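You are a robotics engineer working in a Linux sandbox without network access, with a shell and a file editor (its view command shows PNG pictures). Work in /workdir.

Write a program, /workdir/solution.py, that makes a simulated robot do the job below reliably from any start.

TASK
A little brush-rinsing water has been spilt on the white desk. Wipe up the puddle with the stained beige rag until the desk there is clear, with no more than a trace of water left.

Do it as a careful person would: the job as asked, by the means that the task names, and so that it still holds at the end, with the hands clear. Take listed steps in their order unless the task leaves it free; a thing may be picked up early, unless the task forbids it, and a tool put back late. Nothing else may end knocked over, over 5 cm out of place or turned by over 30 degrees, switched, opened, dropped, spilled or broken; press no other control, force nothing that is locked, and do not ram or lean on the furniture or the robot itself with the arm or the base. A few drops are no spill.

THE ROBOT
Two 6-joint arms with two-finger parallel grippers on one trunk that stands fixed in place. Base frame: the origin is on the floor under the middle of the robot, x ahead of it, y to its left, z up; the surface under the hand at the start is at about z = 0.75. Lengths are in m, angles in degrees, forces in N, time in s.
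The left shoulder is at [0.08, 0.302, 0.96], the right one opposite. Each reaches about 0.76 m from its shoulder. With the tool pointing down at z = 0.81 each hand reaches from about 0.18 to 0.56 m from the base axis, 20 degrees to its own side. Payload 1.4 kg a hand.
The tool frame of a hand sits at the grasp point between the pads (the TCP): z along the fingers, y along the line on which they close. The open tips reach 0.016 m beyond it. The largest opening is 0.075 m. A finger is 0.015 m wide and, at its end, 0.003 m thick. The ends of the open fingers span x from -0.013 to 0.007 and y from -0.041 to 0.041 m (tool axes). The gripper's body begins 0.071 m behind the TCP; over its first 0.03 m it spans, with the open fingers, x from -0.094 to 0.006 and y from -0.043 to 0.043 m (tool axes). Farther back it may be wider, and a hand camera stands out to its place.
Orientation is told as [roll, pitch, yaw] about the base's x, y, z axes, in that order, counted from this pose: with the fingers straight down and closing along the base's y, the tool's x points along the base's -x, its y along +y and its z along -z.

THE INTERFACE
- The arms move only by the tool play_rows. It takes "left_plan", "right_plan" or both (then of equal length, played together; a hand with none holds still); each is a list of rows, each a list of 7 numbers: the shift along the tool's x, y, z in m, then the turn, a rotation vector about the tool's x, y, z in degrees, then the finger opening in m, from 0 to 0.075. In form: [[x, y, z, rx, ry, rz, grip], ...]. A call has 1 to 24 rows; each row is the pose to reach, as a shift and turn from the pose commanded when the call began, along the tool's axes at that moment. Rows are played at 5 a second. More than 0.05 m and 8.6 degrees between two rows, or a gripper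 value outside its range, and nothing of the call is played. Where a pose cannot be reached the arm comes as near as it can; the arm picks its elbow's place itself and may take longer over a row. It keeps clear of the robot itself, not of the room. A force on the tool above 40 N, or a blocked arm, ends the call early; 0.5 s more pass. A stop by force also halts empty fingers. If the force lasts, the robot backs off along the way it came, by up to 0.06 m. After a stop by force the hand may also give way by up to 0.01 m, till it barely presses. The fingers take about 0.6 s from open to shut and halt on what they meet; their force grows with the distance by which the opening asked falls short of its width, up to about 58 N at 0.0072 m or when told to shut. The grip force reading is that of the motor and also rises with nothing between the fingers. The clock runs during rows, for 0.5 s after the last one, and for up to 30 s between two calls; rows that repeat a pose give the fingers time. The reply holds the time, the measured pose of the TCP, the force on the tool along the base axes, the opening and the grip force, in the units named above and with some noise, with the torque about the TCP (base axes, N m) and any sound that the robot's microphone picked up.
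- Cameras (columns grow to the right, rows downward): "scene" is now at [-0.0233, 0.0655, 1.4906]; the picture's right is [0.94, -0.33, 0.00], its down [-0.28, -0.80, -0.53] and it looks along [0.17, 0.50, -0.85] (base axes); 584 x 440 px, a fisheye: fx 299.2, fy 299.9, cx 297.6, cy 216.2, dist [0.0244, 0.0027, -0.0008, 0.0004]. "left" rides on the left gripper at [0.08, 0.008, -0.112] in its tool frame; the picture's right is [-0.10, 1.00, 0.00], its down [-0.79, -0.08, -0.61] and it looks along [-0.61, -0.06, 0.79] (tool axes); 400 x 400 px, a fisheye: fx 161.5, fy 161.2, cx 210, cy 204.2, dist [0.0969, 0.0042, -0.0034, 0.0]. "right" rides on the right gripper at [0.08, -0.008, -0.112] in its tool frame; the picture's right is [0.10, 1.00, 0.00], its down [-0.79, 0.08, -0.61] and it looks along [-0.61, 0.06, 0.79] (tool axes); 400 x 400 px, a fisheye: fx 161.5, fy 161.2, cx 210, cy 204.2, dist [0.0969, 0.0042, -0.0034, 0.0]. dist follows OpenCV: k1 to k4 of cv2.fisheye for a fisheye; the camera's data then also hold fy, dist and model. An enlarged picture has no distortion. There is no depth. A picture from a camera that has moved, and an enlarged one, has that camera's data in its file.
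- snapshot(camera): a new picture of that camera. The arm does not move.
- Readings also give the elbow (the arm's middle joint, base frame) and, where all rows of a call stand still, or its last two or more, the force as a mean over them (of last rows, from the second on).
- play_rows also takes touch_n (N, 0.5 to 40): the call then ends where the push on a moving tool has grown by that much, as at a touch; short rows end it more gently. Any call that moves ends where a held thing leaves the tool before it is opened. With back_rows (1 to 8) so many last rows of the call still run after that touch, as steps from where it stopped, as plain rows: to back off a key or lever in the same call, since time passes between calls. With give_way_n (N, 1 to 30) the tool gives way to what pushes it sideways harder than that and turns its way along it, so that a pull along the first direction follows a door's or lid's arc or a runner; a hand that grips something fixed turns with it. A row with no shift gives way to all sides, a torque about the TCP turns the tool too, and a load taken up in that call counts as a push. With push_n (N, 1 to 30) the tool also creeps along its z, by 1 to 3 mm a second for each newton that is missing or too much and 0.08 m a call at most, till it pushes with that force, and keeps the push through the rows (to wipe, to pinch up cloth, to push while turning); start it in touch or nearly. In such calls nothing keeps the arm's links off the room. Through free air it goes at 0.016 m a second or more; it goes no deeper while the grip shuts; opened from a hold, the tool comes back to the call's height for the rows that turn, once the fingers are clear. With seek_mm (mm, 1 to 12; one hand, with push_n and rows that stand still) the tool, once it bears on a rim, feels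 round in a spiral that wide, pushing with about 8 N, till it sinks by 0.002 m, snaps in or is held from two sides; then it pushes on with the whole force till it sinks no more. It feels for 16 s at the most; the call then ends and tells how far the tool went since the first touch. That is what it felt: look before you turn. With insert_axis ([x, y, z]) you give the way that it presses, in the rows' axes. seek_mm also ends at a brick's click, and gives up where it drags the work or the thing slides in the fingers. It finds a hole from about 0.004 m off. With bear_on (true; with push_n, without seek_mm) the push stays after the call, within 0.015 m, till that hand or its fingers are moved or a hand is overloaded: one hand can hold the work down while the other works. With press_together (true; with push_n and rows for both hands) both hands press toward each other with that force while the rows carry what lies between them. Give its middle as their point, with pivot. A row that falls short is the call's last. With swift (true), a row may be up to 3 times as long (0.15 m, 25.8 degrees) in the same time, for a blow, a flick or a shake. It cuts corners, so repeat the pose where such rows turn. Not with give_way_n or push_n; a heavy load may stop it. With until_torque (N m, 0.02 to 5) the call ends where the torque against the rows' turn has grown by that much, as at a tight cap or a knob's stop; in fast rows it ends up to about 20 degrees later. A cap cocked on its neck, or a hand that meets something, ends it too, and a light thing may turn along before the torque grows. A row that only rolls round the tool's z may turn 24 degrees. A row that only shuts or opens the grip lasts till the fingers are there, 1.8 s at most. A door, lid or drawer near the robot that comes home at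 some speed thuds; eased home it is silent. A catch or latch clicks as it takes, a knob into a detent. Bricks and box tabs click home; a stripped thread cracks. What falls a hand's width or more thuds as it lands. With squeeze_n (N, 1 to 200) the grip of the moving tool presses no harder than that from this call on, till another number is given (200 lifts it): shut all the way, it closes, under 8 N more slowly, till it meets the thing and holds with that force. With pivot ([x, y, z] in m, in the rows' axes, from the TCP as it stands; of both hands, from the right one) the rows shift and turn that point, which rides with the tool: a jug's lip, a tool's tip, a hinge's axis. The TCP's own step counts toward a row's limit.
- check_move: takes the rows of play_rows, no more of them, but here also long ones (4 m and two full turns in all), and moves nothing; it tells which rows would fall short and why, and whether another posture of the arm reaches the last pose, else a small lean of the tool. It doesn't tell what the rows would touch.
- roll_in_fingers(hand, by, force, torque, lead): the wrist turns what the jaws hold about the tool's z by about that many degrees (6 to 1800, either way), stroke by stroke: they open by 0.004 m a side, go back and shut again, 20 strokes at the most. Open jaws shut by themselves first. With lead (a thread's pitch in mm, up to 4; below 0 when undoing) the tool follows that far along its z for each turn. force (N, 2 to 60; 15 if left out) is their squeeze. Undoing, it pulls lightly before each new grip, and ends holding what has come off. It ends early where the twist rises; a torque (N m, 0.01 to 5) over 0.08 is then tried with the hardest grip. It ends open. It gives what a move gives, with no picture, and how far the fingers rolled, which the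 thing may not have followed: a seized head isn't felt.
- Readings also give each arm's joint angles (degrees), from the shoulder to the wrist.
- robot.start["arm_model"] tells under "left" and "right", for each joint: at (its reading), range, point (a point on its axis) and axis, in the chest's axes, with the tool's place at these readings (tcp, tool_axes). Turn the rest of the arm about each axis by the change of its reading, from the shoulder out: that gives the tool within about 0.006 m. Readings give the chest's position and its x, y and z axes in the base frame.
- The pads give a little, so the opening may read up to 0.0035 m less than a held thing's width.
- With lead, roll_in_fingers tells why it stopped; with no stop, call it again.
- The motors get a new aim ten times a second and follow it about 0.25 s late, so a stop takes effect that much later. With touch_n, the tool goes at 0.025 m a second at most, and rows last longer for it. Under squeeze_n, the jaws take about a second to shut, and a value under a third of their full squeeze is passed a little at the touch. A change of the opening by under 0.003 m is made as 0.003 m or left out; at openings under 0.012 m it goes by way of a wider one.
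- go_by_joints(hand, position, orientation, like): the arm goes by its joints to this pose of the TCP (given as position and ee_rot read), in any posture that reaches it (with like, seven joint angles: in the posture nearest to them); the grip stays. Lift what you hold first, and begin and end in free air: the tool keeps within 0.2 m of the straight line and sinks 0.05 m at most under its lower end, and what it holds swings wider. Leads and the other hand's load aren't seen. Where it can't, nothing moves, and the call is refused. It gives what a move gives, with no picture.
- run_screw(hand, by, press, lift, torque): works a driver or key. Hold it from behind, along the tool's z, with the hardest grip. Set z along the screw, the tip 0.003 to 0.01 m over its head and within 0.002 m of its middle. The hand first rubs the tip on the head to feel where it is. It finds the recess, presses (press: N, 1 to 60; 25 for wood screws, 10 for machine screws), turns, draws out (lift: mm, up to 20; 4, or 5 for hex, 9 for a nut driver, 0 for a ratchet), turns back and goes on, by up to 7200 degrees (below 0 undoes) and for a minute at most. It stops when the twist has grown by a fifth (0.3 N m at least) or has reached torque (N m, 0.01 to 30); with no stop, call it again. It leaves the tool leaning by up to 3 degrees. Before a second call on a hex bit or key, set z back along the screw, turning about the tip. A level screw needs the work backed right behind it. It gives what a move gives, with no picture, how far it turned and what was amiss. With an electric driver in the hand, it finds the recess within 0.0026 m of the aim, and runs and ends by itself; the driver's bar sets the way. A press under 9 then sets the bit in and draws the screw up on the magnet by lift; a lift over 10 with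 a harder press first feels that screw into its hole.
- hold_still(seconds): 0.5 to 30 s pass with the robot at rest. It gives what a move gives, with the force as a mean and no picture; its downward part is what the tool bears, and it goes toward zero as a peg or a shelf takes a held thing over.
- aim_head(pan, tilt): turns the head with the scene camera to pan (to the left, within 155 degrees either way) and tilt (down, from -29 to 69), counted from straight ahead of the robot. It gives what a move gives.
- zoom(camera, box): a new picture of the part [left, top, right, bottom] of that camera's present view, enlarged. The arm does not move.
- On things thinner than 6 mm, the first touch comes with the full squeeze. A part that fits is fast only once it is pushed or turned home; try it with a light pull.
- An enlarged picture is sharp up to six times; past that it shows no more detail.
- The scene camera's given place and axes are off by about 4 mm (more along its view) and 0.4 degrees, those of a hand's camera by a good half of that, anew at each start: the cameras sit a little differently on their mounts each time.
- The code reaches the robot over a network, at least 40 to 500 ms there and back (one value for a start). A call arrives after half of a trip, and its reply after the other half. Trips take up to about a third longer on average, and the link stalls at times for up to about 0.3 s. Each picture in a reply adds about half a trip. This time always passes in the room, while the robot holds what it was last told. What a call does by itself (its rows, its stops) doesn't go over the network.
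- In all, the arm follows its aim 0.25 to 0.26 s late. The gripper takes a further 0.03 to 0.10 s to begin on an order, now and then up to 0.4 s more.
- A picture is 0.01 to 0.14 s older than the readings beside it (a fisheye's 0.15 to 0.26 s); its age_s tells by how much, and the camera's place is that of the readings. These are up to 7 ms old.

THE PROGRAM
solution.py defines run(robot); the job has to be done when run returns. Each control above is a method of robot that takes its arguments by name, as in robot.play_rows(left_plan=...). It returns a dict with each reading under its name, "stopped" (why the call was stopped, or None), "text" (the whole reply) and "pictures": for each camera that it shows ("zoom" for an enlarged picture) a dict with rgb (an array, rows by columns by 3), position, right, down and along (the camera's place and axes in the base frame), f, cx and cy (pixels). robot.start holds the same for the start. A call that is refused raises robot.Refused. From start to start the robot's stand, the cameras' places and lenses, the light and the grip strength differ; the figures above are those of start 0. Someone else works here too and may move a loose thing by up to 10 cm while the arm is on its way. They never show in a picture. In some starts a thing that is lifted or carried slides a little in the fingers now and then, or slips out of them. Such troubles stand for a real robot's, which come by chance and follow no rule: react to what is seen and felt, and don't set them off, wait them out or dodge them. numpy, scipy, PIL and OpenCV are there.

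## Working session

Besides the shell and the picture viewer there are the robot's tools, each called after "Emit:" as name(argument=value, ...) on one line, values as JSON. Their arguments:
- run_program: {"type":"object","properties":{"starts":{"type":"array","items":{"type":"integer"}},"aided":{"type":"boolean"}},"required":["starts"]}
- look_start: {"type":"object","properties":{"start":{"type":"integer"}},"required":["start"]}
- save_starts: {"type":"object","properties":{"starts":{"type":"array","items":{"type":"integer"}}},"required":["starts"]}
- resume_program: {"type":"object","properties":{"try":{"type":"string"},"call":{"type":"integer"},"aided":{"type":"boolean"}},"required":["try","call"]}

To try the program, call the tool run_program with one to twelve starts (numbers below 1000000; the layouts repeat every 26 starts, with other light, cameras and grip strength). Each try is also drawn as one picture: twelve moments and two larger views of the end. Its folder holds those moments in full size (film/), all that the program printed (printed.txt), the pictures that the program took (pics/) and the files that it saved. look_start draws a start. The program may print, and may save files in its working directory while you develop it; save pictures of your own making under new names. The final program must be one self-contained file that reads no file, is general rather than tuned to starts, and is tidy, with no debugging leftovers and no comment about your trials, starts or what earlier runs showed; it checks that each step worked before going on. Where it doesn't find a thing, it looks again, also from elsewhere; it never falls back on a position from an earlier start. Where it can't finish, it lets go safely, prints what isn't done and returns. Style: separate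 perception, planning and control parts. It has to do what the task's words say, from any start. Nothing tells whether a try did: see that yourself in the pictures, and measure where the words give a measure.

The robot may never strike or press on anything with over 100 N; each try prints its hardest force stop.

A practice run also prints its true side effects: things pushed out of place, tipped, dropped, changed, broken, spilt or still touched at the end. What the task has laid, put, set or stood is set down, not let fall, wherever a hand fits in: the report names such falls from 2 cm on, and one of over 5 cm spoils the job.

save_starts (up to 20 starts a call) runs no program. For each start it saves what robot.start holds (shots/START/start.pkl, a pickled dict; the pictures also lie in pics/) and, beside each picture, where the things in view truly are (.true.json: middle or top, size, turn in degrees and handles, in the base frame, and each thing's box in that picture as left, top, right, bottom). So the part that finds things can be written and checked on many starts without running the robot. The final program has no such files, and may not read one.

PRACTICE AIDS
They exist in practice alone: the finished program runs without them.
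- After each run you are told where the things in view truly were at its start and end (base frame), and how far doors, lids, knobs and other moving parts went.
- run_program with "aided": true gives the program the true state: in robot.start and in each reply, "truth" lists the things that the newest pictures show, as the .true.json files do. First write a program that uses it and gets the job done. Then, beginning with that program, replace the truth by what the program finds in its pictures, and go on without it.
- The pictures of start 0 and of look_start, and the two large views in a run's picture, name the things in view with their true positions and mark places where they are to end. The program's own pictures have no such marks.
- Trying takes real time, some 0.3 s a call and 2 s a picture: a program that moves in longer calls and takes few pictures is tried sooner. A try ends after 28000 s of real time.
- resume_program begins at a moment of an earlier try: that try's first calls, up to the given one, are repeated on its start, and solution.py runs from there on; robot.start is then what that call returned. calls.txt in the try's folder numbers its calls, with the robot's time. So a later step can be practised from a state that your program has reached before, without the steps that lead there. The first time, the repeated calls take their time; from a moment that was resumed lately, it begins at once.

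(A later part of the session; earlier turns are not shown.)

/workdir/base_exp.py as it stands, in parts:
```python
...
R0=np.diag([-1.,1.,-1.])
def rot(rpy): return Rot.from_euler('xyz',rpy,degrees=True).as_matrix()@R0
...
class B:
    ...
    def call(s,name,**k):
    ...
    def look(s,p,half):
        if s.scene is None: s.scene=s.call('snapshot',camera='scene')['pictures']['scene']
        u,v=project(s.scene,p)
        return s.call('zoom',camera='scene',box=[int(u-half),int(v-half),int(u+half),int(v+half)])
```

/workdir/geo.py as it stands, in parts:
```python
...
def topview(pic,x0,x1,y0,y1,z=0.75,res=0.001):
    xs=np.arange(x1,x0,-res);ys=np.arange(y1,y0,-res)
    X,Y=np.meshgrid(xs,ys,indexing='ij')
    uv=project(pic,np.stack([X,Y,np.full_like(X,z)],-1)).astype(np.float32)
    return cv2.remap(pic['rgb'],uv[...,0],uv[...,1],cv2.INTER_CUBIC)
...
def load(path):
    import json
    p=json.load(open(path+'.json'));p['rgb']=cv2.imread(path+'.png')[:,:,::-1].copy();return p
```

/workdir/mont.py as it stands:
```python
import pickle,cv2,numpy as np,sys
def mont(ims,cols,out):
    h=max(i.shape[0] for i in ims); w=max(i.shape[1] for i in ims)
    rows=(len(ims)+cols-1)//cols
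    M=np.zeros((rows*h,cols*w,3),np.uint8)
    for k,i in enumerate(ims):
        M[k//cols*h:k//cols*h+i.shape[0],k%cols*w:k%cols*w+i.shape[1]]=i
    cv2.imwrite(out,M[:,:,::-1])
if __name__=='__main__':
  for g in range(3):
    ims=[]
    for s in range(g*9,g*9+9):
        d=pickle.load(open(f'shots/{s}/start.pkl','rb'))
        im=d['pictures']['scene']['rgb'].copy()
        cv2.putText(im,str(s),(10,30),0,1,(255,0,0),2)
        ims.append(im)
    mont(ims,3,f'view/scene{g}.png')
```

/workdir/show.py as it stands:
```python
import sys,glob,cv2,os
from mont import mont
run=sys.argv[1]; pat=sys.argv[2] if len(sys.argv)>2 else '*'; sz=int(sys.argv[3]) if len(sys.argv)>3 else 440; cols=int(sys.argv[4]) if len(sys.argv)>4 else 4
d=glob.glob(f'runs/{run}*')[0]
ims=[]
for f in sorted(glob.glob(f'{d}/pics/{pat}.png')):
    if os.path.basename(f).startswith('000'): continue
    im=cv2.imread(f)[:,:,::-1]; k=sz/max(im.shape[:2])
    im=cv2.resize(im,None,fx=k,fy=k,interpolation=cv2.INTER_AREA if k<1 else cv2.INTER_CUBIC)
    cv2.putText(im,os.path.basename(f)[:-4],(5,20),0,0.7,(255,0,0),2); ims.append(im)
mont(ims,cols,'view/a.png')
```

View /workdir/view/a.png

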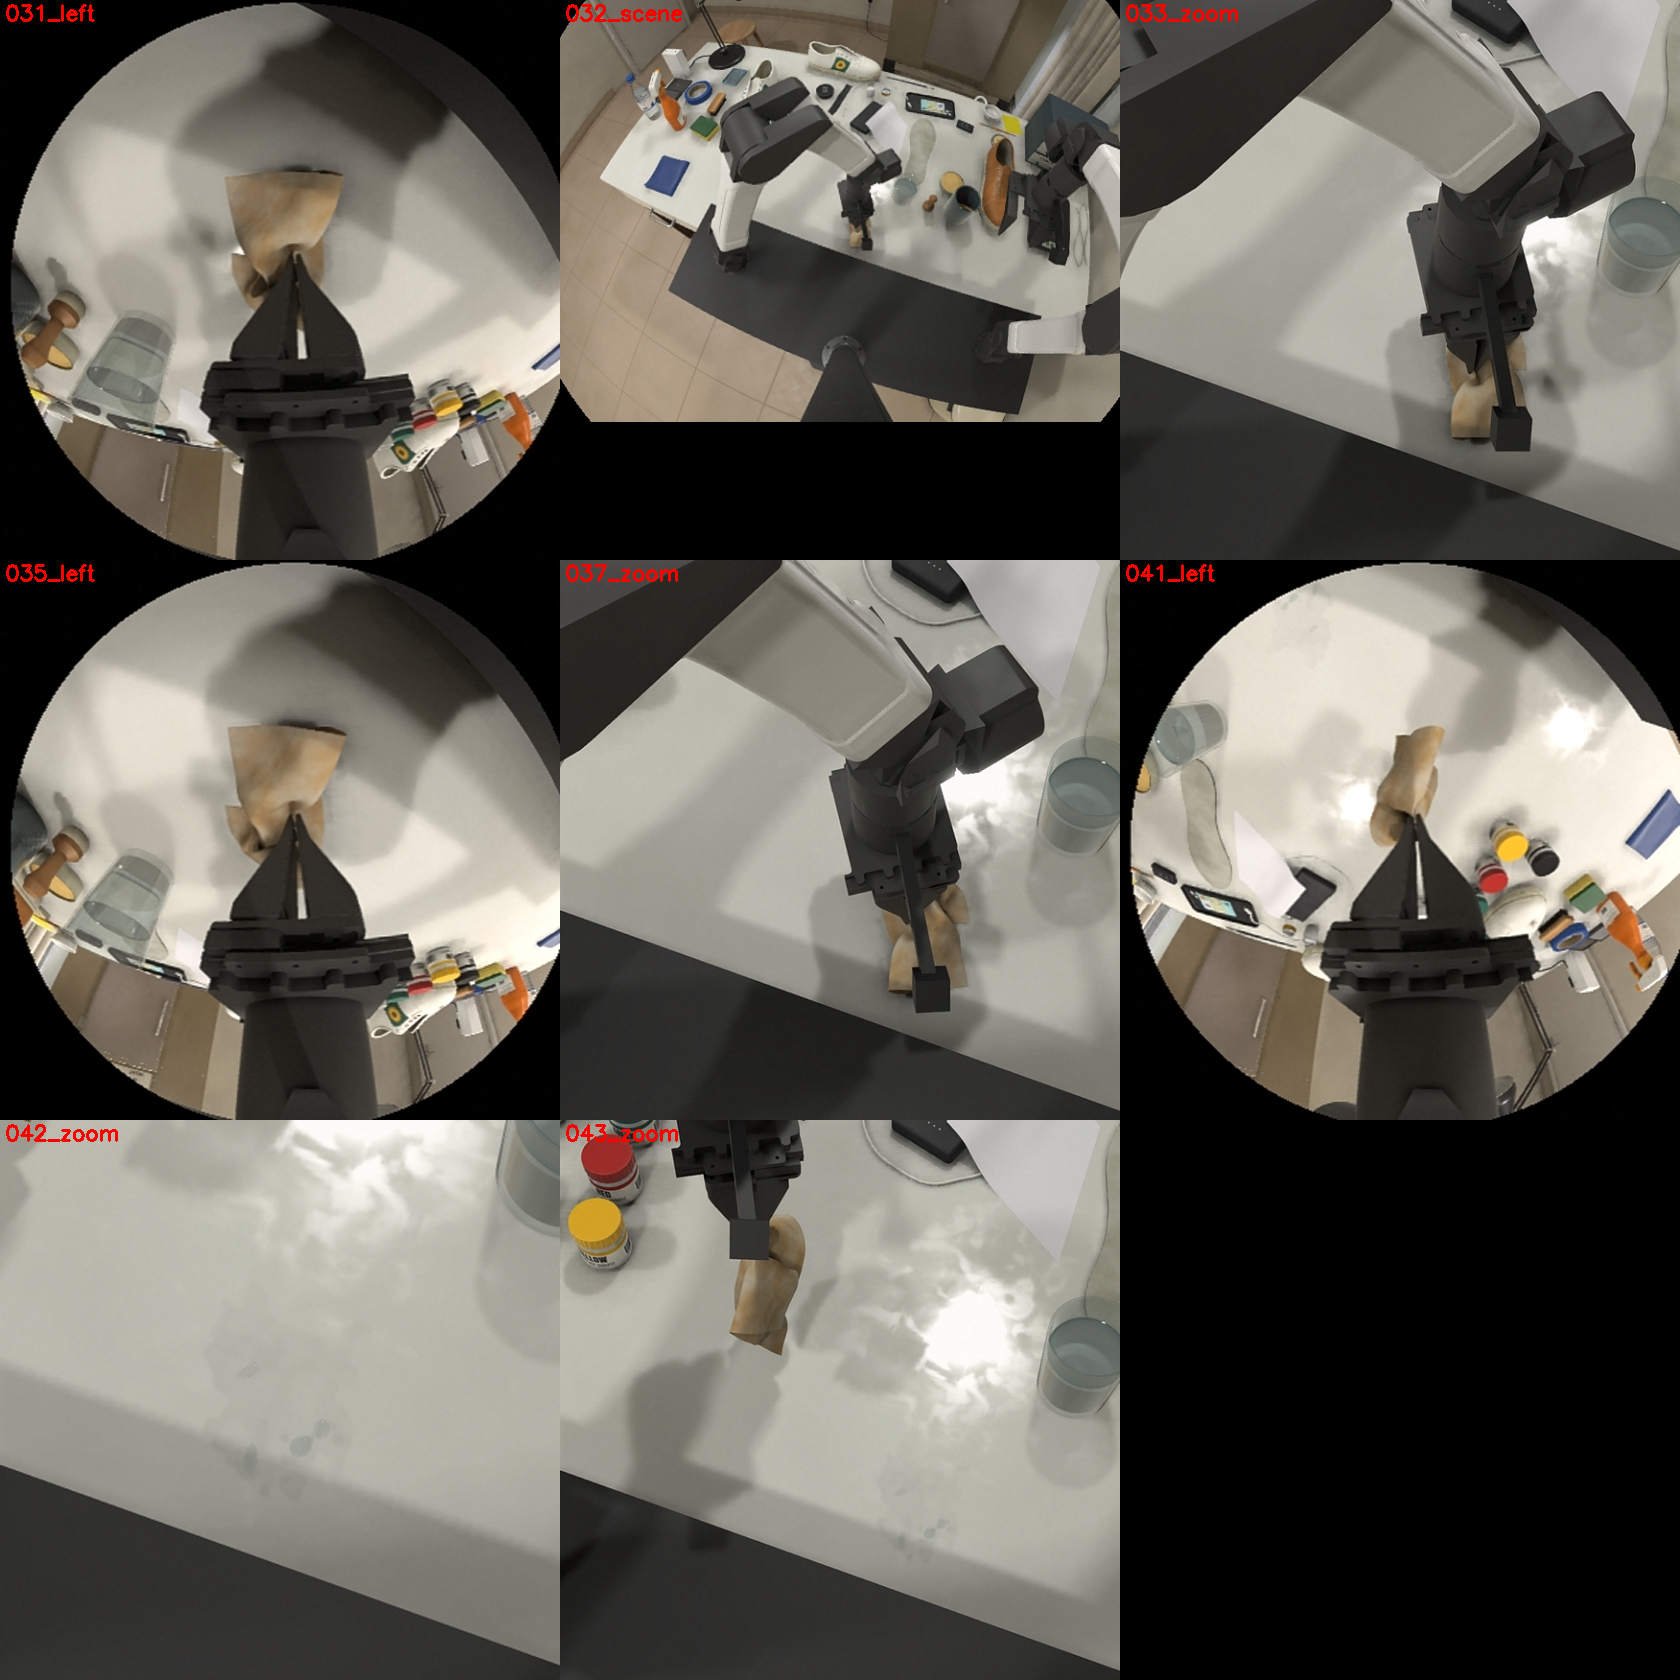

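```bash
cd /workdir; cat > enh.py <<'E'
from geo import *
from mont import mont
import sys
def enh(path,c=(0.259,0.075),h=0.08,res=0.0004):
    p=load(path); t=topview(p,c[0]-h,c[0]+h,c[1]-h,c[1]+h,res=res).astype(np.float32)
    t=cv2.GaussianBlur(t,(0,0),1.5)
    med=np.median(t.reshape(-1,3),0)
    a=np.clip(128+(t/med-1)*128*7,0,255)
    l=np.log(t/med+1e-3); ch=l[...,2]-l[...,0]
    b=np.clip(60+cv2.GaussianBlur(ch,(0,0),1.5)*1500,0,255)
    return np.vstack([a,np.dstack([b]*3)]).astype(np.uint8)
if __name__=='__main__':
    mont([enh(p) for p in sys.argv[1:]],min(5,len(sys.argv)-1),'view/a.png')
E
python3 enh.py runs/004_start1/pics/006_zoom runs/004_start1/pics/034_zoom runs/006_start1/pics/042_zoom runs/006_start1/pics/043_zoom
```

```text
(no output)
```

View /workdir/view/a.png

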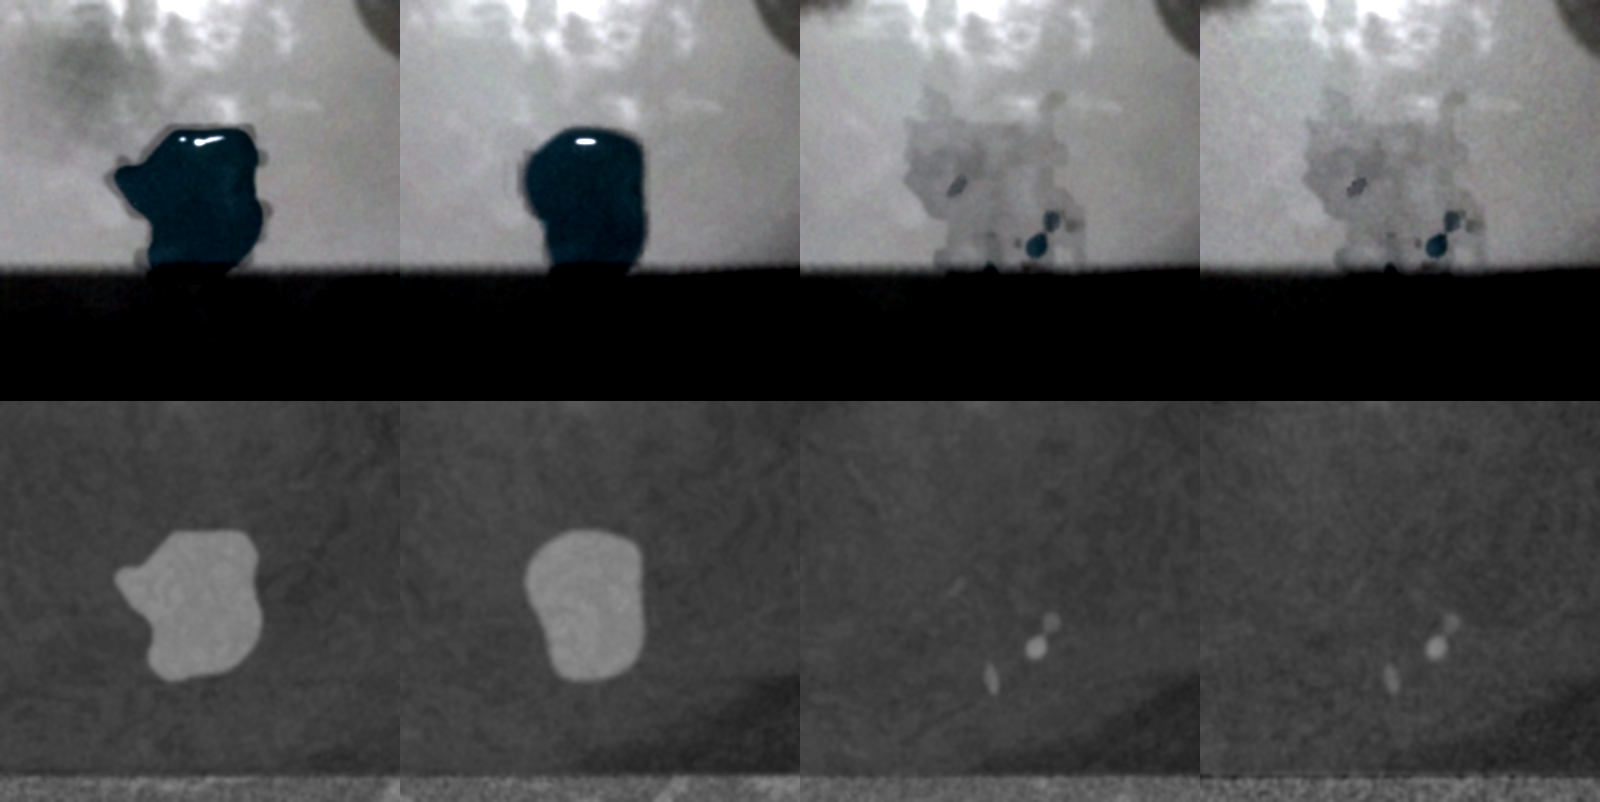

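```bash
cd /workdir; cat > stats.py <<'E'
from geo import *
import pickle,json
for s in range(32):
    d=pickle.load(open(f'shots/{s}/start.pkl','rb'));p=d['pictures']['scene']
    T={}
    for c in ['scene','left','right']:
        for t in json.load(open(f'shots/{s}/pics/000_{c}.true.json'))['things']: T[t['name']]=t
    r=np.array(T['stained rag']['centre'])[:2]; pud=r+[-0.100,-0.159]
    def col(c,h,z=0.75):
        t=topview(p,c[0]-h,c[0]+h,c[1]-h,c[1]+h,z=z,res=0.002).reshape(-1,3).astype(float)+1
        return np.log(t)
    desk=np.median(col(pud+[0.01,0.07],0.02),0)
    def f(l):
        l=l-desk; F=np.stack([l.mean(1),l[:,0]-l[:,2],l[:,0]-l[:,1]],1); return F
    R=f(col(r+[0,0.0],0.03)); P=f(col(pud,0.014)); W=f(col(r+[0.131,-0.379],0.015,0.765))
    np.set_printoptions(precision=3,suppress=True,linewidth=200)
    print(s,np.exp(desk).round(),'rag',np.percentile(R[:,1],[2,50,98]),np.median(R,0),'pud',np.median(P,0),P[:,1].std().round(3),'tin',np.median(W,0))
E
python3 stats.py
```

```text
0 [161. 159. 160.] rag [0.245 0.336 0.543] [-0.4    0.336  0.134] pud [-0.149 -0.054 -0.035] 0.01 tin [-0.464  0.595  0.171]
1 [191. 190. 180.] rag [0.236 0.37  0.506] [-0.37   0.37   0.143] pud [-0.145 -0.041 -0.03 ] 0.005 tin [-0.338  0.612  0.17 ]
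2 [207. 215. 221.] rag [0.246 0.374 0.621] [-0.483  0.374  0.147] pud [-0.198 -0.041 -0.03 ] 0.007 tin [-0.344  0.571  0.173]
3 [209. 202. 190.] rag [0.252 0.362 0.553] [-0.456  0.362  0.14 ] pud [-0.156 -0.048 -0.034] 0.004 tin [-0.257  0.019  0.016]
4 [187. 202. 212.] rag [0.239 0.35  0.511] [-0.389  0.35   0.142] pud [-0.193 -0.045 -0.033] 0.008 tin [-0.496  0.623  0.188]
5 [194. 196. 195.] rag [0.259 0.349 0.516] [-0.365  0.349  0.139] pud [-0.165 -0.044 -0.032] 0.009 tin [-0.455  0.595  0.176]
6 [222. 229. 227.] rag [0.241 0.348 0.48 ] [-0.407  0.348  0.135] pud [-0.156 -0.049 -0.037] 0.007 tin [-0.544  0.506  0.152]
7 [203. 209. 209.] rag [0.222 0.321 0.444] [-0.284  0.321  0.128] pud [-0.163 -0.047 -0.038] 0.007 tin [-0.476  0.606  0.17 ]
8 [185. 189. 190.] rag [0.246 0.362 0.531] [-0.39   0.362  0.143] pud [-0.172 -0.049 -0.036] 0.005 tin [-0.178  0.007  0.015]
9 [176. 172. 161.] rag [0.244 0.362 0.545] [-0.319  0.362  0.14 ] pud [-0.122 -0.046 -0.03 ] 0.006 tin [-0.247  0.028  0.021]
10 [210. 204. 193.] rag [0.239 0.337 0.496] [-0.287  0.337  0.134] pud [-0.174 -0.049 -0.029] 0.013 tin [-0.421  0.587  0.171]
11 [185. 187. 181.] rag [0.247 0.371 0.615] [-0.502  0.371  0.143] pud [-0.146 -0.047 -0.034] 0.008 tin [-0.22   0.013  0.011]
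12 [198. 200. 191.] rag [0.246 0.359 0.543] [-0.298  0.359  0.139] pud [-0.174 -0.045 -0.033] 0.005 tin [-0.454  0.639  0.186]
13 [210. 218. 216.] rag [0.254 0.378 0.574] [-0.515  0.378  0.149] pud [-0.164 -0.044 -0.03 ] 0.005 tin [-0.273  0.022  0.019]
14 [203. 209. 205.] rag [0.23  0.343 0.478] [-0.292  0.343  0.137] pud [-0.179 -0.044 -0.035] 0.005 tin [-0.451  0.624  0.176]
15 [181. 182. 182.] rag [0.265 0.385 0.556] [-0.521  0.385  0.155] pud [-0.216 -0.043 -0.029] 0.008 tin [-0.46   0.572  0.169]
16 [202. 204. 198.] rag [0.233 0.341 0.48 ] [-0.333  0.341  0.139] pud [-0.167 -0.044 -0.031] 0.004 tin [-0.43   0.605  0.174]
17 [209. 223. 226.] rag [0.262 0.381 0.572] [-0.558  0.381  0.152] pud [-0.165 -0.042 -0.029] 0.009 tin [-0.311  0.548  0.165]
18 [163. 168. 168.] rag [0.228 0.352 0.557] [-0.282  0.352  0.134] pud [-0.177 -0.056 -0.043] 0.012 tin [-0.417  0.293  0.109]
19 [219. 226. 220.] rag [0.236 0.356 0.498] [-0.388  0.356  0.139] pud [-0.174 -0.049 -0.034] 0.009 tin [-0.326  0.514  0.147]
20 [193. 192. 189.] rag [0.244 0.355 0.545] [-0.327  0.355  0.14 ] pud [-0.159 -0.04  -0.03 ] 0.004 tin [-0.33   0.634  0.18 ]
21 [247. 230. 222.] rag [0.234 0.36  0.594] [-0.422  0.36   0.144] pud [-0.157 -0.042 -0.032] 0.004 tin [-0.178  0.009  0.016]
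22 [163. 175. 178.] rag [0.261 0.36  0.515] [-0.449  0.36   0.142] pud [-0.162 -0.044 -0.034] 0.007 tin [-1.574 -0.03  -0.006]
23 [189. 195. 196.] rag [0.247 0.356 0.558] [-0.441  0.356  0.148] pud [-0.163 -0.047 -0.031] 0.01 tin [-0.536  0.61   0.192]
24 [190. 187. 182.] rag [0.238 0.362 0.556] [-0.367  0.362  0.142] pud [-0.165 -0.043 -0.029] 0.011 tin [-0.364  0.23   0.083]
25 [224. 237. 237.] rag [0.251 0.366 0.556] [-0.432  0.366  0.145] pud [-0.167 -0.041 -0.031] 0.004 tin [-0.336  0.227  0.082]
26 [187. 192. 187.] rag [0.267 0.368 0.617] [-0.448  0.368  0.143] pud [-0.171 -0.045 -0.032] 0.011 tin [-0.36   0.03   0.019]
27 [234. 233. 222.] rag [0.221 0.32  0.505] [-0.254  0.32   0.13 ] pud [-0.167 -0.042 -0.035] 0.007 tin [-0.514  0.619  0.175]
28 [199. 210. 209.] rag [0.251 0.357 0.512] [-0.443  0.357  0.141] pud [-0.17  -0.046 -0.031] 0.006 tin [-1.026 -0.019  0.01 ]
29 [175. 183. 185.] rag [0.25  0.359 0.533] [-0.449  0.359  0.139] pud [-0.173 -0.044 -0.033] 0.01 tin [-1.011  0.159  0.061]
30 [186. 197. 201.] rag [0.22  0.333 0.503] [-0.299  0.333  0.129] pud [-0.174 -0.041 -0.036] 0.01 tin [-0.539  0.634  0.188]
31 [215. 237. 242.] rag [0.225 0.323 0.461] [-0.361  0.323  0.124] pud [-0.164 -0.051 -0.04 ] 0.004 tin [-0.495  0.478  0.146]
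```

```bash
cd /workdir; cat > exp2.py <<'E'

def hand_axes(yaw,lean=0):
    return (Rot.from_euler('z',yaw,degrees=True)*Rot.from_euler('y',lean,degrees=True)).as_matrix()@R0
class Arm:
    def __init__(s,b,side): s.b=b; s.side=side; s.grip=0.075 if b.last[side+'_width']>0.02 else 0.0; s.sync()
    def sync(s): s.p=np.array(s.b.last[s.side+'_position']); s.R=rot(s.b.last[s.side+'_ee_rot'])
    def play(s,poses,**k):
        for i in range(0,len(poses),24):
            ch=poses[i:i+24]
            rows=[[float(v) for v in [*(s.R.T@(p-s.p)),*Rot.from_matrix(s.R.T@R).as_rotvec(degrees=True),g]] for p,R,g in ch]
            o=s.b.call('play_rows',**{s.side+'_plan':rows},**k)
            s.p,s.R,s.grip=ch[-1]
        return o
    def move(s,p,R=None,g=None,step=0.03,sync=True):
        p=np.array(p,float);R=s.R if R is None else R; g=s.grip if g is None else g
        rv=Rot.from_matrix(s.R.T@R).as_rotvec()
        n=int(max(np.linalg.norm(p-s.p)/step,np.degrees(np.linalg.norm(rv))/7))+1
        o=s.play([(s.p+(p-s.p)*i/n,s.R@Rot.from_rotvec(rv*i/n).as_matrix(),g) for i in range(1,n+1)])
        if sync: s.sync()
        return o
    def press(s,F,n=8): return s.play([(s.p,s.R,s.grip)]*n,push_n=F)
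    def slide(s,pts,F,step=0.012):
        P=[s.p[:2]]
        for q in pts:
            a=P[-1]; n=int(np.linalg.norm(q-a)/step)+1
            P+=[a+(q-a)*i/n for i in range(1,n+1)]
        return s.play([(np.array([*q,s.p[2]]),s.R,s.grip) for q in P[1:]],push_n=F)
E
cat base_exp.py exp2.py - > solution.py <<'E'
def run(robot):
    b=B(robot); a=Arm(b,'left')
    c=np.array([0.259,0.075]); R=hand_axes(55,8)
    a.move([0.355,0.235,0.89])
    for k in range(3):
        a.move([*c,0.89],R,step=0.025)
        a.move([*c,0.778],R,step=0.015)
        a.press(3)
        b.call('snapshot',camera='left')
        t=np.linspace(0,1,48)
        pts=[c+(0.042-0.03*u)*np.array([np.cos(u*6*np.pi),np.sin(u*6*np.pi)]) for u in t]+[c]
        a.slide(pts,3,step=0.018)
        b.call('snapshot',camera='left')
        a.move(a.p+[0,0,0.12],step=0.02)
        a.move([0.355,0.235,0.89],R,step=0.025)
        b.look([0.259,0.075,0.75],45)
    b.call('hold_still',seconds=20)
    b.look([0.259,0.075,0.75],45)
E
```

```text
(no output)
```

Emit:
resume_program(try="runs/005_start1", call=18)

```text
start 1: the program ran to its end; ended at 127 s after 37 calls; force stops 0; side effects: rag is still touched; picture: runs/007_start1/film.png
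truly, at the start (base frame, m): stained rag middle [0.359, 0.234, 0.757], its own corners [[0.423, 0.179, 0.753], [0.352, 0.149, 0.751], [0.266, 0.263, 0.751], [0.362, 0.272, 0.751]], 71% lying open; yellow jar cap middle [0.384, 0.396, 0.789], turned -90.0 degrees; yellow paint jar middle [0.384, 0.396, 0.771], turned -90.0 degrees; black jar cap middle [0.386, 0.472, 0.789], turned -90.0 degrees; black paint jar middle [0.386, 0.472, 0.771], turned -90.0 degrees; red jar cap middle [0.447, 0.416, 0.789], turned -90.0 degrees; rinsing cup middle [0.396, -0.013, 0.793], turned 180.0 degrees; red paint jar middle [0.447, 0.416, 0.771], turned -90.0 degrees; yellow paint brush middle [0.384, -0.169, 0.837], turned -178.0 degrees; red paint brush middle [0.385, -0.182, 0.838], turned 179.0 degrees; wax dauber middle [0.392, -0.092, 0.785], turned 180.0 degrees; green jar cap middle [0.51, 0.428, 0.789], turned -90.0 degrees; green paint jar middle [0.51, 0.428, 0.771], turned -90.0 degrees; brush pot middle [0.405, -0.175, 0.8], turned 180.0 degrees; white paint jar middle [0.574, 0.362, 0.771], turned -90.0 degrees; open wax tin middle [0.49, -0.145, 0.76], turned 180.0 degrees
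truly, at the end (base frame, m): stained rag middle [0.358, 0.229, 0.839], its own corners [[0.368, 0.248, 0.818], [0.368, 0.2, 0.82], [0.327, 0.204, 0.792], [0.365, 0.25, 0.788]], 20% lying open; yellow jar cap middle [0.384, 0.396, 0.789], turned -90.0 degrees; yellow paint jar middle [0.384, 0.396, 0.771], turned -90.0 degrees; red jar cap middle [0.447, 0.416, 0.789], turned -90.0 degrees; red paint jar middle [0.447, 0.416, 0.771], turned -90.0 degrees; brush pot middle [0.405, -0.175, 0.8], turned 180.0 degrees; black jar cap middle [0.386, 0.472, 0.789], turned -90.0 degrees; green jar cap middle [0.51, 0.428, 0.789], turned -90.0 degrees; black paint jar middle [0.386, 0.472, 0.771], turned -90.0 degrees; rinsing cup middle [0.396, -0.013, 0.793], turned 180.0 degrees; green paint jar middle [0.51, 0.428, 0.771], turned -90.0 degrees; white paint jar middle [0.574, 0.362, 0.771], turned -90.0 degrees; wax dauber middle [0.392, -0.092, 0.785], turned 180.0 degrees; power bank middle [0.643, 0.16, 0.758], turned 162.0 degrees; mixing cup middle [0.585, 0.438, 0.773], turned 180.0 degrees; paper tissue middle [0.627, 0.087, 0.757], its own corners [[0.739, 0.119, 0.761], [0.602, 0.163, 0.769], [0.506, 0.03, 0.75], [0.66, 0.033, 0.75]], 100% lying open
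truly, parts that move: kitchen scale tare button slides from 0 (shut) to 2 (open) mm: -0 at the start, -0 to -0 on the way, -0 at the end
0.2618, 0.0701, 0.7733]
    left_ee_rot: [-1.1, 8.2, 55.1]
    left_force: [-0.8, 3.1, 6.2]
    left_mean force: [-0.54, 1.55, 5.19]
    left_torque: [0.08, -0.06, -0.02]
    left_width: 0.0015
    left_gripper_force: 56.5
    left_joint angles: [36.1, 24.9, 0.0, 129.1, 24.8, 81.8, 91.3]
# 28 snapshot {'camera': 'left'}
    taken
# 29 play_rows {'push_n': 3}
    time_s: 92.3
    left_position: [0.2689, 0.0771, 0.7728]
    left_ee_rot: [-7.2, 9.6, 55.2]
    left_force: [5.1, 2.4, 10.5]
    left_torque: [0.18, 0.02, -0.09]
    left_width: 0.0015
    left_gripper_force: 56.0
    left_joint angles: [33.4, 22.1, 0.0, 135.3, 15.5, 80.3, 89.8]
# 30 play_rows {'push_n': 3}
    time_s: 97.9
    left_position: [0.2619, 0.0564, 0.7731]
    left_ee_rot: [-1.2, 9.8, 54.6]
    left_force: [-4.4, 0.6, 6.2]
    left_torque: [0.08, -0.08, -0.01]
    left_width: 0.0015
    left_gripper_force: 56.4
    left_joint angles: [37.3, 26.5, 0.0, 127.1, 24.8, 80.2, 92.1]
# 31 play_rows {'push_n': 3}
    time_s: 99.4
    left_position: [0.2644, 0.0599, 0.7731]
    left_ee_rot: [-3.0, 10.4, 54.6]
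    left_force: [2.6, -1.4, 6.0]
    left_torque: [0.16, -0.02, -0.07]
    left_width: 0.0015
    left_gripper_force: 55.7
    left_joint angles: [36.2, 25.5, 0.0, 129.2, 22.0, 79.7, 91.4]
# 32 snapshot {'camera': 'left'}
    taken
# 33 play_rows {}
    time_s: 102.1
    left_position: [0.2531, 0.0733, 0.8777]
    left_ee_rot: [0.7, 8.6, 55.2]
    left_force: [0.0, 1.2, -2.7]
    left_torque: [-0.1, -0.05, -0.09]
    left_width: 0.0015
    left_gripper_force: 56.0
    left_joint angles: [36.3, 9.6, 0.0, 120.2, 50.7, 81.4, 91.4]
# 34 play_rows {}
    time_s: 104.5
    left_position: [0.3561, 0.2346, 0.8952]
    left_ee_rot: [-1.3, 7.7, 54.9]
    left_force: [-4.7, 0.2, -0.1]
    left_torque: [-0.08, -0.05, 0.02]
    left_width: 0.0015
    left_gripper_force: 55.7
    left_joint angles: [1.6, 17.1, 0.0, 106.3, 59.9, 82.9, 56.4]
# 35 zoom {'camera': 'scene', 'box': [265, 197, 355, 287]}
    6.32 times; it has an f, cx and cy of its own
# 36 hold_still {'seconds': 20}
    time_s: 125.9
    left_position: [0.3568, 0.2351, 0.8951]
    left_ee_rot: [-1.3, 7.6, 55.0]
    left_force: [-3.0, -0.2, 0.1]
    left_mean force: [-3.06, -0.42, -0.4]
    left_torque: [-0.01, -0.05, 0.0]
    left_width: 0.0015
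    left_gripper_force: 56.1
    left_joint angles: [1.6, 17.2, 0.0, 106.1, 59.9, 82.9, 56.4]
# 37 zoom {'camera': 'scene', 'box': [265, 197, 355, 287]}
    6.32 times; it has an f, cx and cy of its own
```

```bash
cd /workdir; python3 show.py 007 '*left' 500 3; cp view/a.png view/b.png; python3 enh.py $(ls runs/007*/pics/*zoom.png | sed 's/.png//'); grep -A8 push_n runs/007_start1/printed.txt | grep -e '#' -e posit -e rot -e _force -e reach| head -40; grep -i reach runs/007_start1/printed.txt
```

```text
# 4 play_rows {'push_n': 3}
    left_position: [0.2623, 0.0709, 0.7743]
    left_ee_rot: [-1.4, 7.9, 54.9]
    left_force: [-0.6, -0.2, 6.1]
    left_gripper_force: 56.0
# 6 play_rows {'push_n': 3}
    left_position: [0.2738, 0.0739, 0.7732]
    left_ee_rot: [-8.9, 9.9, 55.1]
    left_force: [4.9, 1.9, 10.5]
    left_gripper_force: 56.3
# 7 play_rows {'push_n': 3}
    left_position: [0.2657, 0.0559, 0.7734]
    left_ee_rot: [-2.3, 9.8, 54.6]
    left_force: [-2.7, 1.1, 6.3]
    left_gripper_force: 56.0
# 8 play_rows {'push_n': 3}
    left_position: [0.266, 0.0579, 0.7733]
    left_ee_rot: [-4.0, 10.9, 54.5]
    left_force: [3.7, -1.6, 6.6]
    left_gripper_force: 56.3
# 16 play_rows {'push_n': 3}
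    left_position: [0.2628, 0.0707, 0.7735]
    left_ee_rot: [-0.9, 7.8, 54.9]
    left_force: [0.1, 1.6, 6.2]
    left_gripper_force: 55.8
# 18 play_rows {'push_n': 3}
    left_position: [0.2693, 0.0747, 0.7729]
    left_ee_rot: [-8.0, 10.0, 55.0]
    left_force: [6.2, 0.3, 9.3]
    left_gripper_force: 55.7
# 19 play_rows {'push_n': 3}
    left_position: [0.2622, 0.0556, 0.7732]
    left_ee_rot: [-1.7, 10.0, 54.5]
    left_force: [-5.7, 0.4, 5.9]
    left_gripper_force: 55.3
# 20 play_rows {'push_n': 3}
    left_position: [0.2641, 0.0591, 0.7734]
    left_ee_rot: [-3.3, 10.6, 54.5]
    left_force: [3.4, -2.4, 5.2]
    left_gripper_force: 56.1
```

View /workdir/view/a.png

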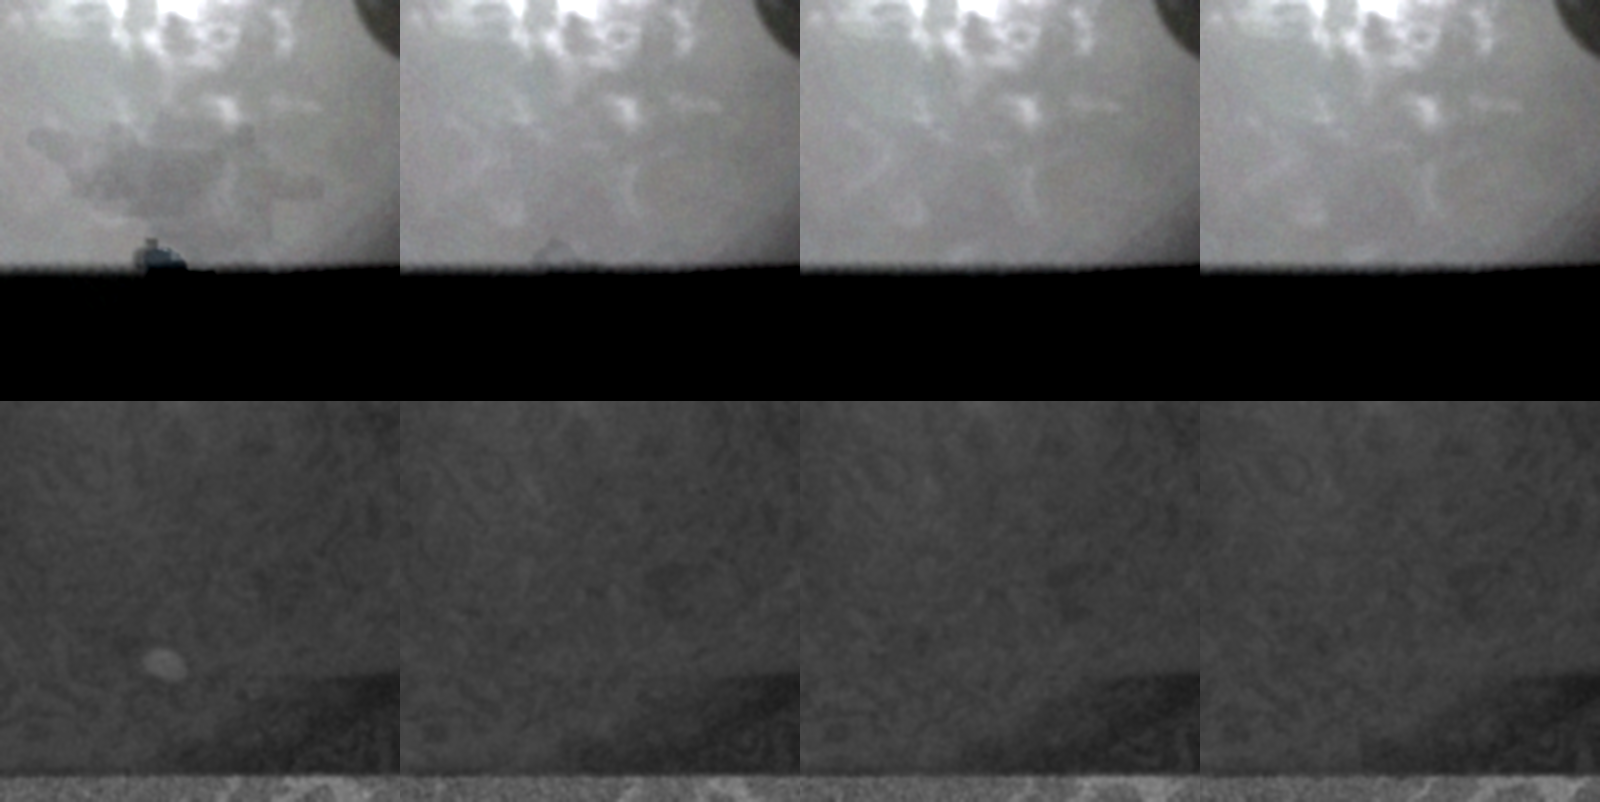

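View /workdir/view/b.png

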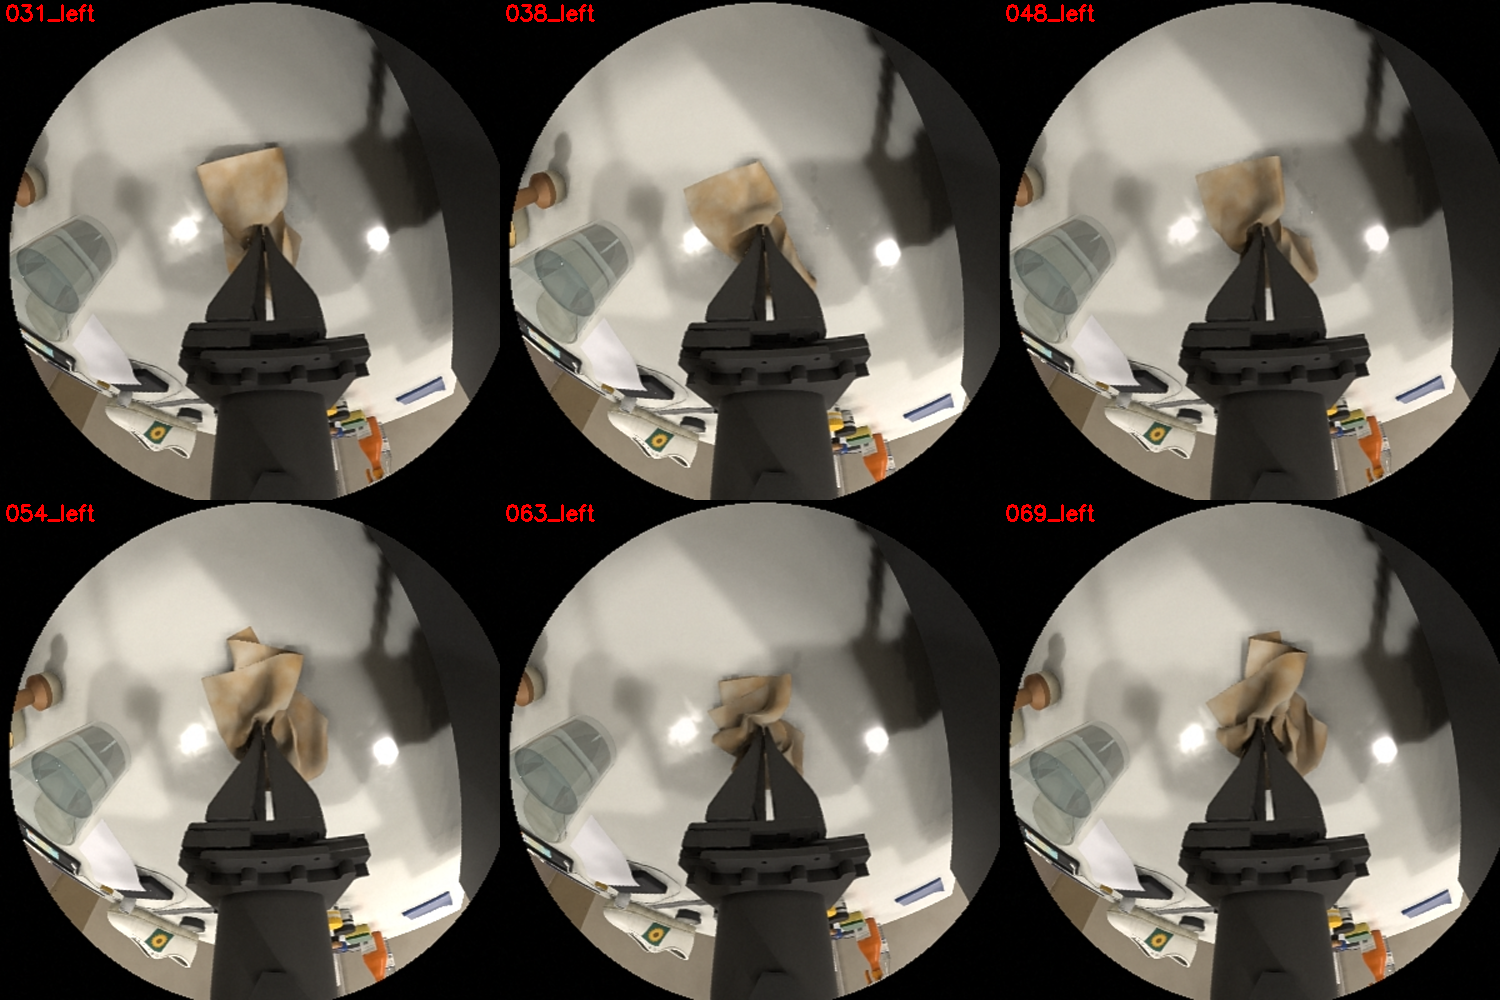

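```bash
cd /workdir; cat base_exp.py exp2.py - > solution.py <<'E'
def run(robot):
    b=B(robot); a=Arm(b,'left')
    c=np.array([0.259,0.075]); R=hand_axes(55,8)
    a.move([0.355,0.235,0.89])
    for k in range(2):
        a.move([*c,0.89],R,step=0.025)
        a.move([*c,0.778],R,step=0.015)
        a.press(1)
        b.call('snapshot',camera='left')
        sgn=1
        for dx in [0,0.018,0.032,0.009,-0.009,-0.032,-0.018,0]:
            y=np.sqrt(0.06**2-dx**2)
            print('AIM',c+[dx,sgn*y])
            a.slide([c+[dx,-sgn*y*0.5],c+[dx,sgn*y]],1,step=0.015); sgn=-sgn
        a.slide([c],1)
        b.call('snapshot',camera='left')
        a.move(a.p+[0,0,0.12],step=0.02)
        a.move([0.355,0.235,0.89],R,step=0.025)
        b.look([0.259,0.075,0.75],45)
E
cat > brief.py <<'E'
import sys,glob,re
t=open(glob.glob(f'runs/{sys.argv[1]}*/printed.txt')[0]).read()
out=''
for l in t.split('\n'):
    l=l.strip()
    if l.startswith('#'): out+='\n'+l
    elif l.startswith(('left_position','left_ee','left_force','left_width')): out+=' '+l.split(':')[1].strip()
    elif l.startswith(('left_','time_s','taken','truth')) or 'times;' in l: pass
    else: out+='\n   '+l
print(out)
E
```

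```text
(no output)
```

Emit:
resume_program(try="runs/005_start1", call=18)

```text
start 1: the program ran to its end; ended at 100 s after 36 calls; force stops 0; side effects: rag is still touched; picture: runs/008_start1/film.png
truly, at the start (base frame, m): stained rag middle [0.359, 0.234, 0.757], its own corners [[0.423, 0.179, 0.753], [0.352, 0.149, 0.751], [0.266, 0.263, 0.751], [0.362, 0.272, 0.751]], 71% lying open; yellow jar cap middle [0.384, 0.396, 0.789], turned -90.0 degrees; yellow paint jar middle [0.384, 0.396, 0.771], turned -90.0 degrees; black jar cap middle [0.386, 0.472, 0.789], turned -90.0 degrees; black paint jar middle [0.386, 0.472, 0.771], turned -90.0 degrees; red jar cap middle [0.447, 0.416, 0.789], turned -90.0 degrees; rinsing cup middle [0.396, -0.013, 0.793], turned 180.0 degrees; red paint jar middle [0.447, 0.416, 0.771], turned -90.0 degrees; yellow paint brush middle [0.384, -0.169, 0.837], turned -178.0 degrees; red paint brush middle [0.385, -0.182, 0.838], turned 179.0 degrees; wax dauber middle [0.392, -0.092, 0.785], turned 180.0 degrees; green jar cap middle [0.51, 0.428, 0.789], turned -90.0 degrees; green paint jar middle [0.51, 0.428, 0.771], turned -90.0 degrees; brush pot middle [0.405, -0.175, 0.8], turned 180.0 degrees; white paint jar middle [0.574, 0.362, 0.771], turned -90.0 degrees; open wax tin middle [0.49, -0.145, 0.76], turned 180.0 degrees
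truly, at the end (base frame, m): stained rag middle [0.357, 0.23, 0.838], its own corners [[0.368, 0.241, 0.813], [0.342, 0.195, 0.819], [0.343, 0.217, 0.785], [0.348, 0.255, 0.801]], 19% lying open; yellow jar cap middle [0.384, 0.396, 0.789], turned -90.0 degrees; yellow paint jar middle [0.384, 0.396, 0.771], turned -90.0 degrees; red jar cap middle [0.447, 0.416, 0.789], turned -90.0 degrees; red paint jar middle [0.447, 0.416, 0.771], turned -90.0 degrees; brush pot middle [0.405, -0.175, 0.8], turned 180.0 degrees; black jar cap middle [0.386, 0.472, 0.789], turned -90.0 degrees; green jar cap middle [0.51, 0.428, 0.789], turned -90.0 degrees; black paint jar middle [0.386, 0.472, 0.771], turned -90.0 degrees; rinsing cup middle [0.396, -0.013, 0.793], turned 180.0 degrees; green paint jar middle [0.51, 0.428, 0.771], turned -90.0 degrees; white paint jar middle [0.574, 0.362, 0.771], turned -90.0 degrees; wax dauber middle [0.392, -0.092, 0.785], turned 180.0 degrees; power bank middle [0.643, 0.16, 0.758], turned 162.0 degrees; mixing cup middle [0.585, 0.438, 0.773], turned 180.0 degrees; paper tissue middle [0.627, 0.087, 0.757], its own corners [[0.739, 0.119, 0.761], [0.602, 0.163, 0.769], [0.506, 0.03, 0.75], [0.66, 0.033, 0.75]], 100% lying open
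truly, parts that move: kitchen scale tare button slides from 0 (shut) to 2 (open) mm: -0 at the start, -0 to -0 on the way, -0 at the end
7.3
    left_joint angles: [43.0, 30.4, 0.0, 119.0, 29.1, 81.8, 98.2]
AIM [0.25       0.13432116]
# 28 play_rows {'push_n': 1}
    time_s: 84.0
    left_position: [0.2564, 0.1149, 0.7737]
    left_ee_rot: [-4.1, 10.9, 54.2]
    left_force: [1.8, -4.7, 2.6]
    left_torque: [0.05, -0.07, -0.01]
    left_width: 0.0015
    left_gripper_force: 56.3
    left_joint angles: [27.1, 19.9, 0.0, 138.7, 18.9, 78.6, 81.9]
AIM [0.227      0.02424569]
# 29 play_rows {'push_n': 1}
    time_s: 86.7
    left_position: [0.2229, 0.0277, 0.7754]
    left_ee_rot: [0.0, 8.1, 55.0]
    left_force: [-2.0, 5.2, 6.7]
    left_torque: [0.02, -0.1, -0.06]
    left_width: 0.0015
    left_gripper_force: 55.7
    left_joint angles: [47.2, 24.7, 0.0, 128.6, 24.9, 82.1, 102.3]
AIM [0.241      0.13223635]
# 30 play_rows {'push_n': 1}
    time_s: 89.2
    left_position: [0.2444, 0.1166, 0.7735]
    left_ee_rot: [-3.1, 10.4, 54.5]
    left_force: [2.1, -4.2, 1.7]
    left_torque: [0.08, -0.07, 0.01]
    left_width: 0.0015
    left_gripper_force: 56.3
    left_joint angles: [28.4, 18.5, 0.0, 140.6, 19.1, 79.3, 83.3]
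AIM [0.259 0.015]
# 31 play_rows {'push_n': 1}
    time_s: 92.0
    left_position: [0.2541, 0.0168, 0.7756]
    left_ee_rot: [-0.1, 8.6, 54.9]
    left_force: [-1.3, 4.5, 3.5]
    left_torque: [-0.07, -0.01, -0.04]
    left_width: 0.0015
    left_gripper_force: 56.4
    left_joint angles: [44.2, 29.4, 0.0, 120.7, 28.4, 81.5, 99.3]
# 32 play_rows {'push_n': 1}
    time_s: 94.0
    left_position: [0.2615, 0.0563, 0.7746]
    left_ee_rot: [-3.4, 10.8, 54.3]
    left_force: [1.7, -4.5, 2.9]
    left_torque: [0.12, -0.04, 0.01]
    left_width: 0.0015
    left_gripper_force: 56.2
    left_joint angles: [36.9, 25.1, 0.0, 129.5, 21.7, 79.3, 91.8]
# 33 snapshot {'camera': 'left'}
    taken
# 34 play_rows {}
    time_s: 96.7
    left_position: [0.2536, 0.0748, 0.8812]
    left_ee_rot: [0.7, 8.7, 55.1]
    left_force: [-1.0, 0.3, -2.7]
    left_torque: [-0.09, -0.02, -0.04]
    left_width: 0.0015
    left_gripper_force: 55.8
    left_joint angles: [35.9, 9.2, 0.0, 119.8, 51.4, 81.3, 91.0]
# 35 play_rows {}
    time_s: 99.2
    left_position: [0.356, 0.2324, 0.8954]
    left_ee_rot: [-1.2, 7.8, 55.0]
    left_force: [-5.8, 0.0, -1.2]
    left_torque: [-0.06, -0.07, 0.03]
    left_width: 0.0015
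    left_gripper_force: 55.9
    left_joint angles: [2.0, 17.1, 0.0, 106.1, 60.0, 82.8, 56.8]
# 36 zoom {'camera': 'scene', 'box': [265, 197, 355, 287]}
    6.32 times; it has an f, cx and cy of its own
```

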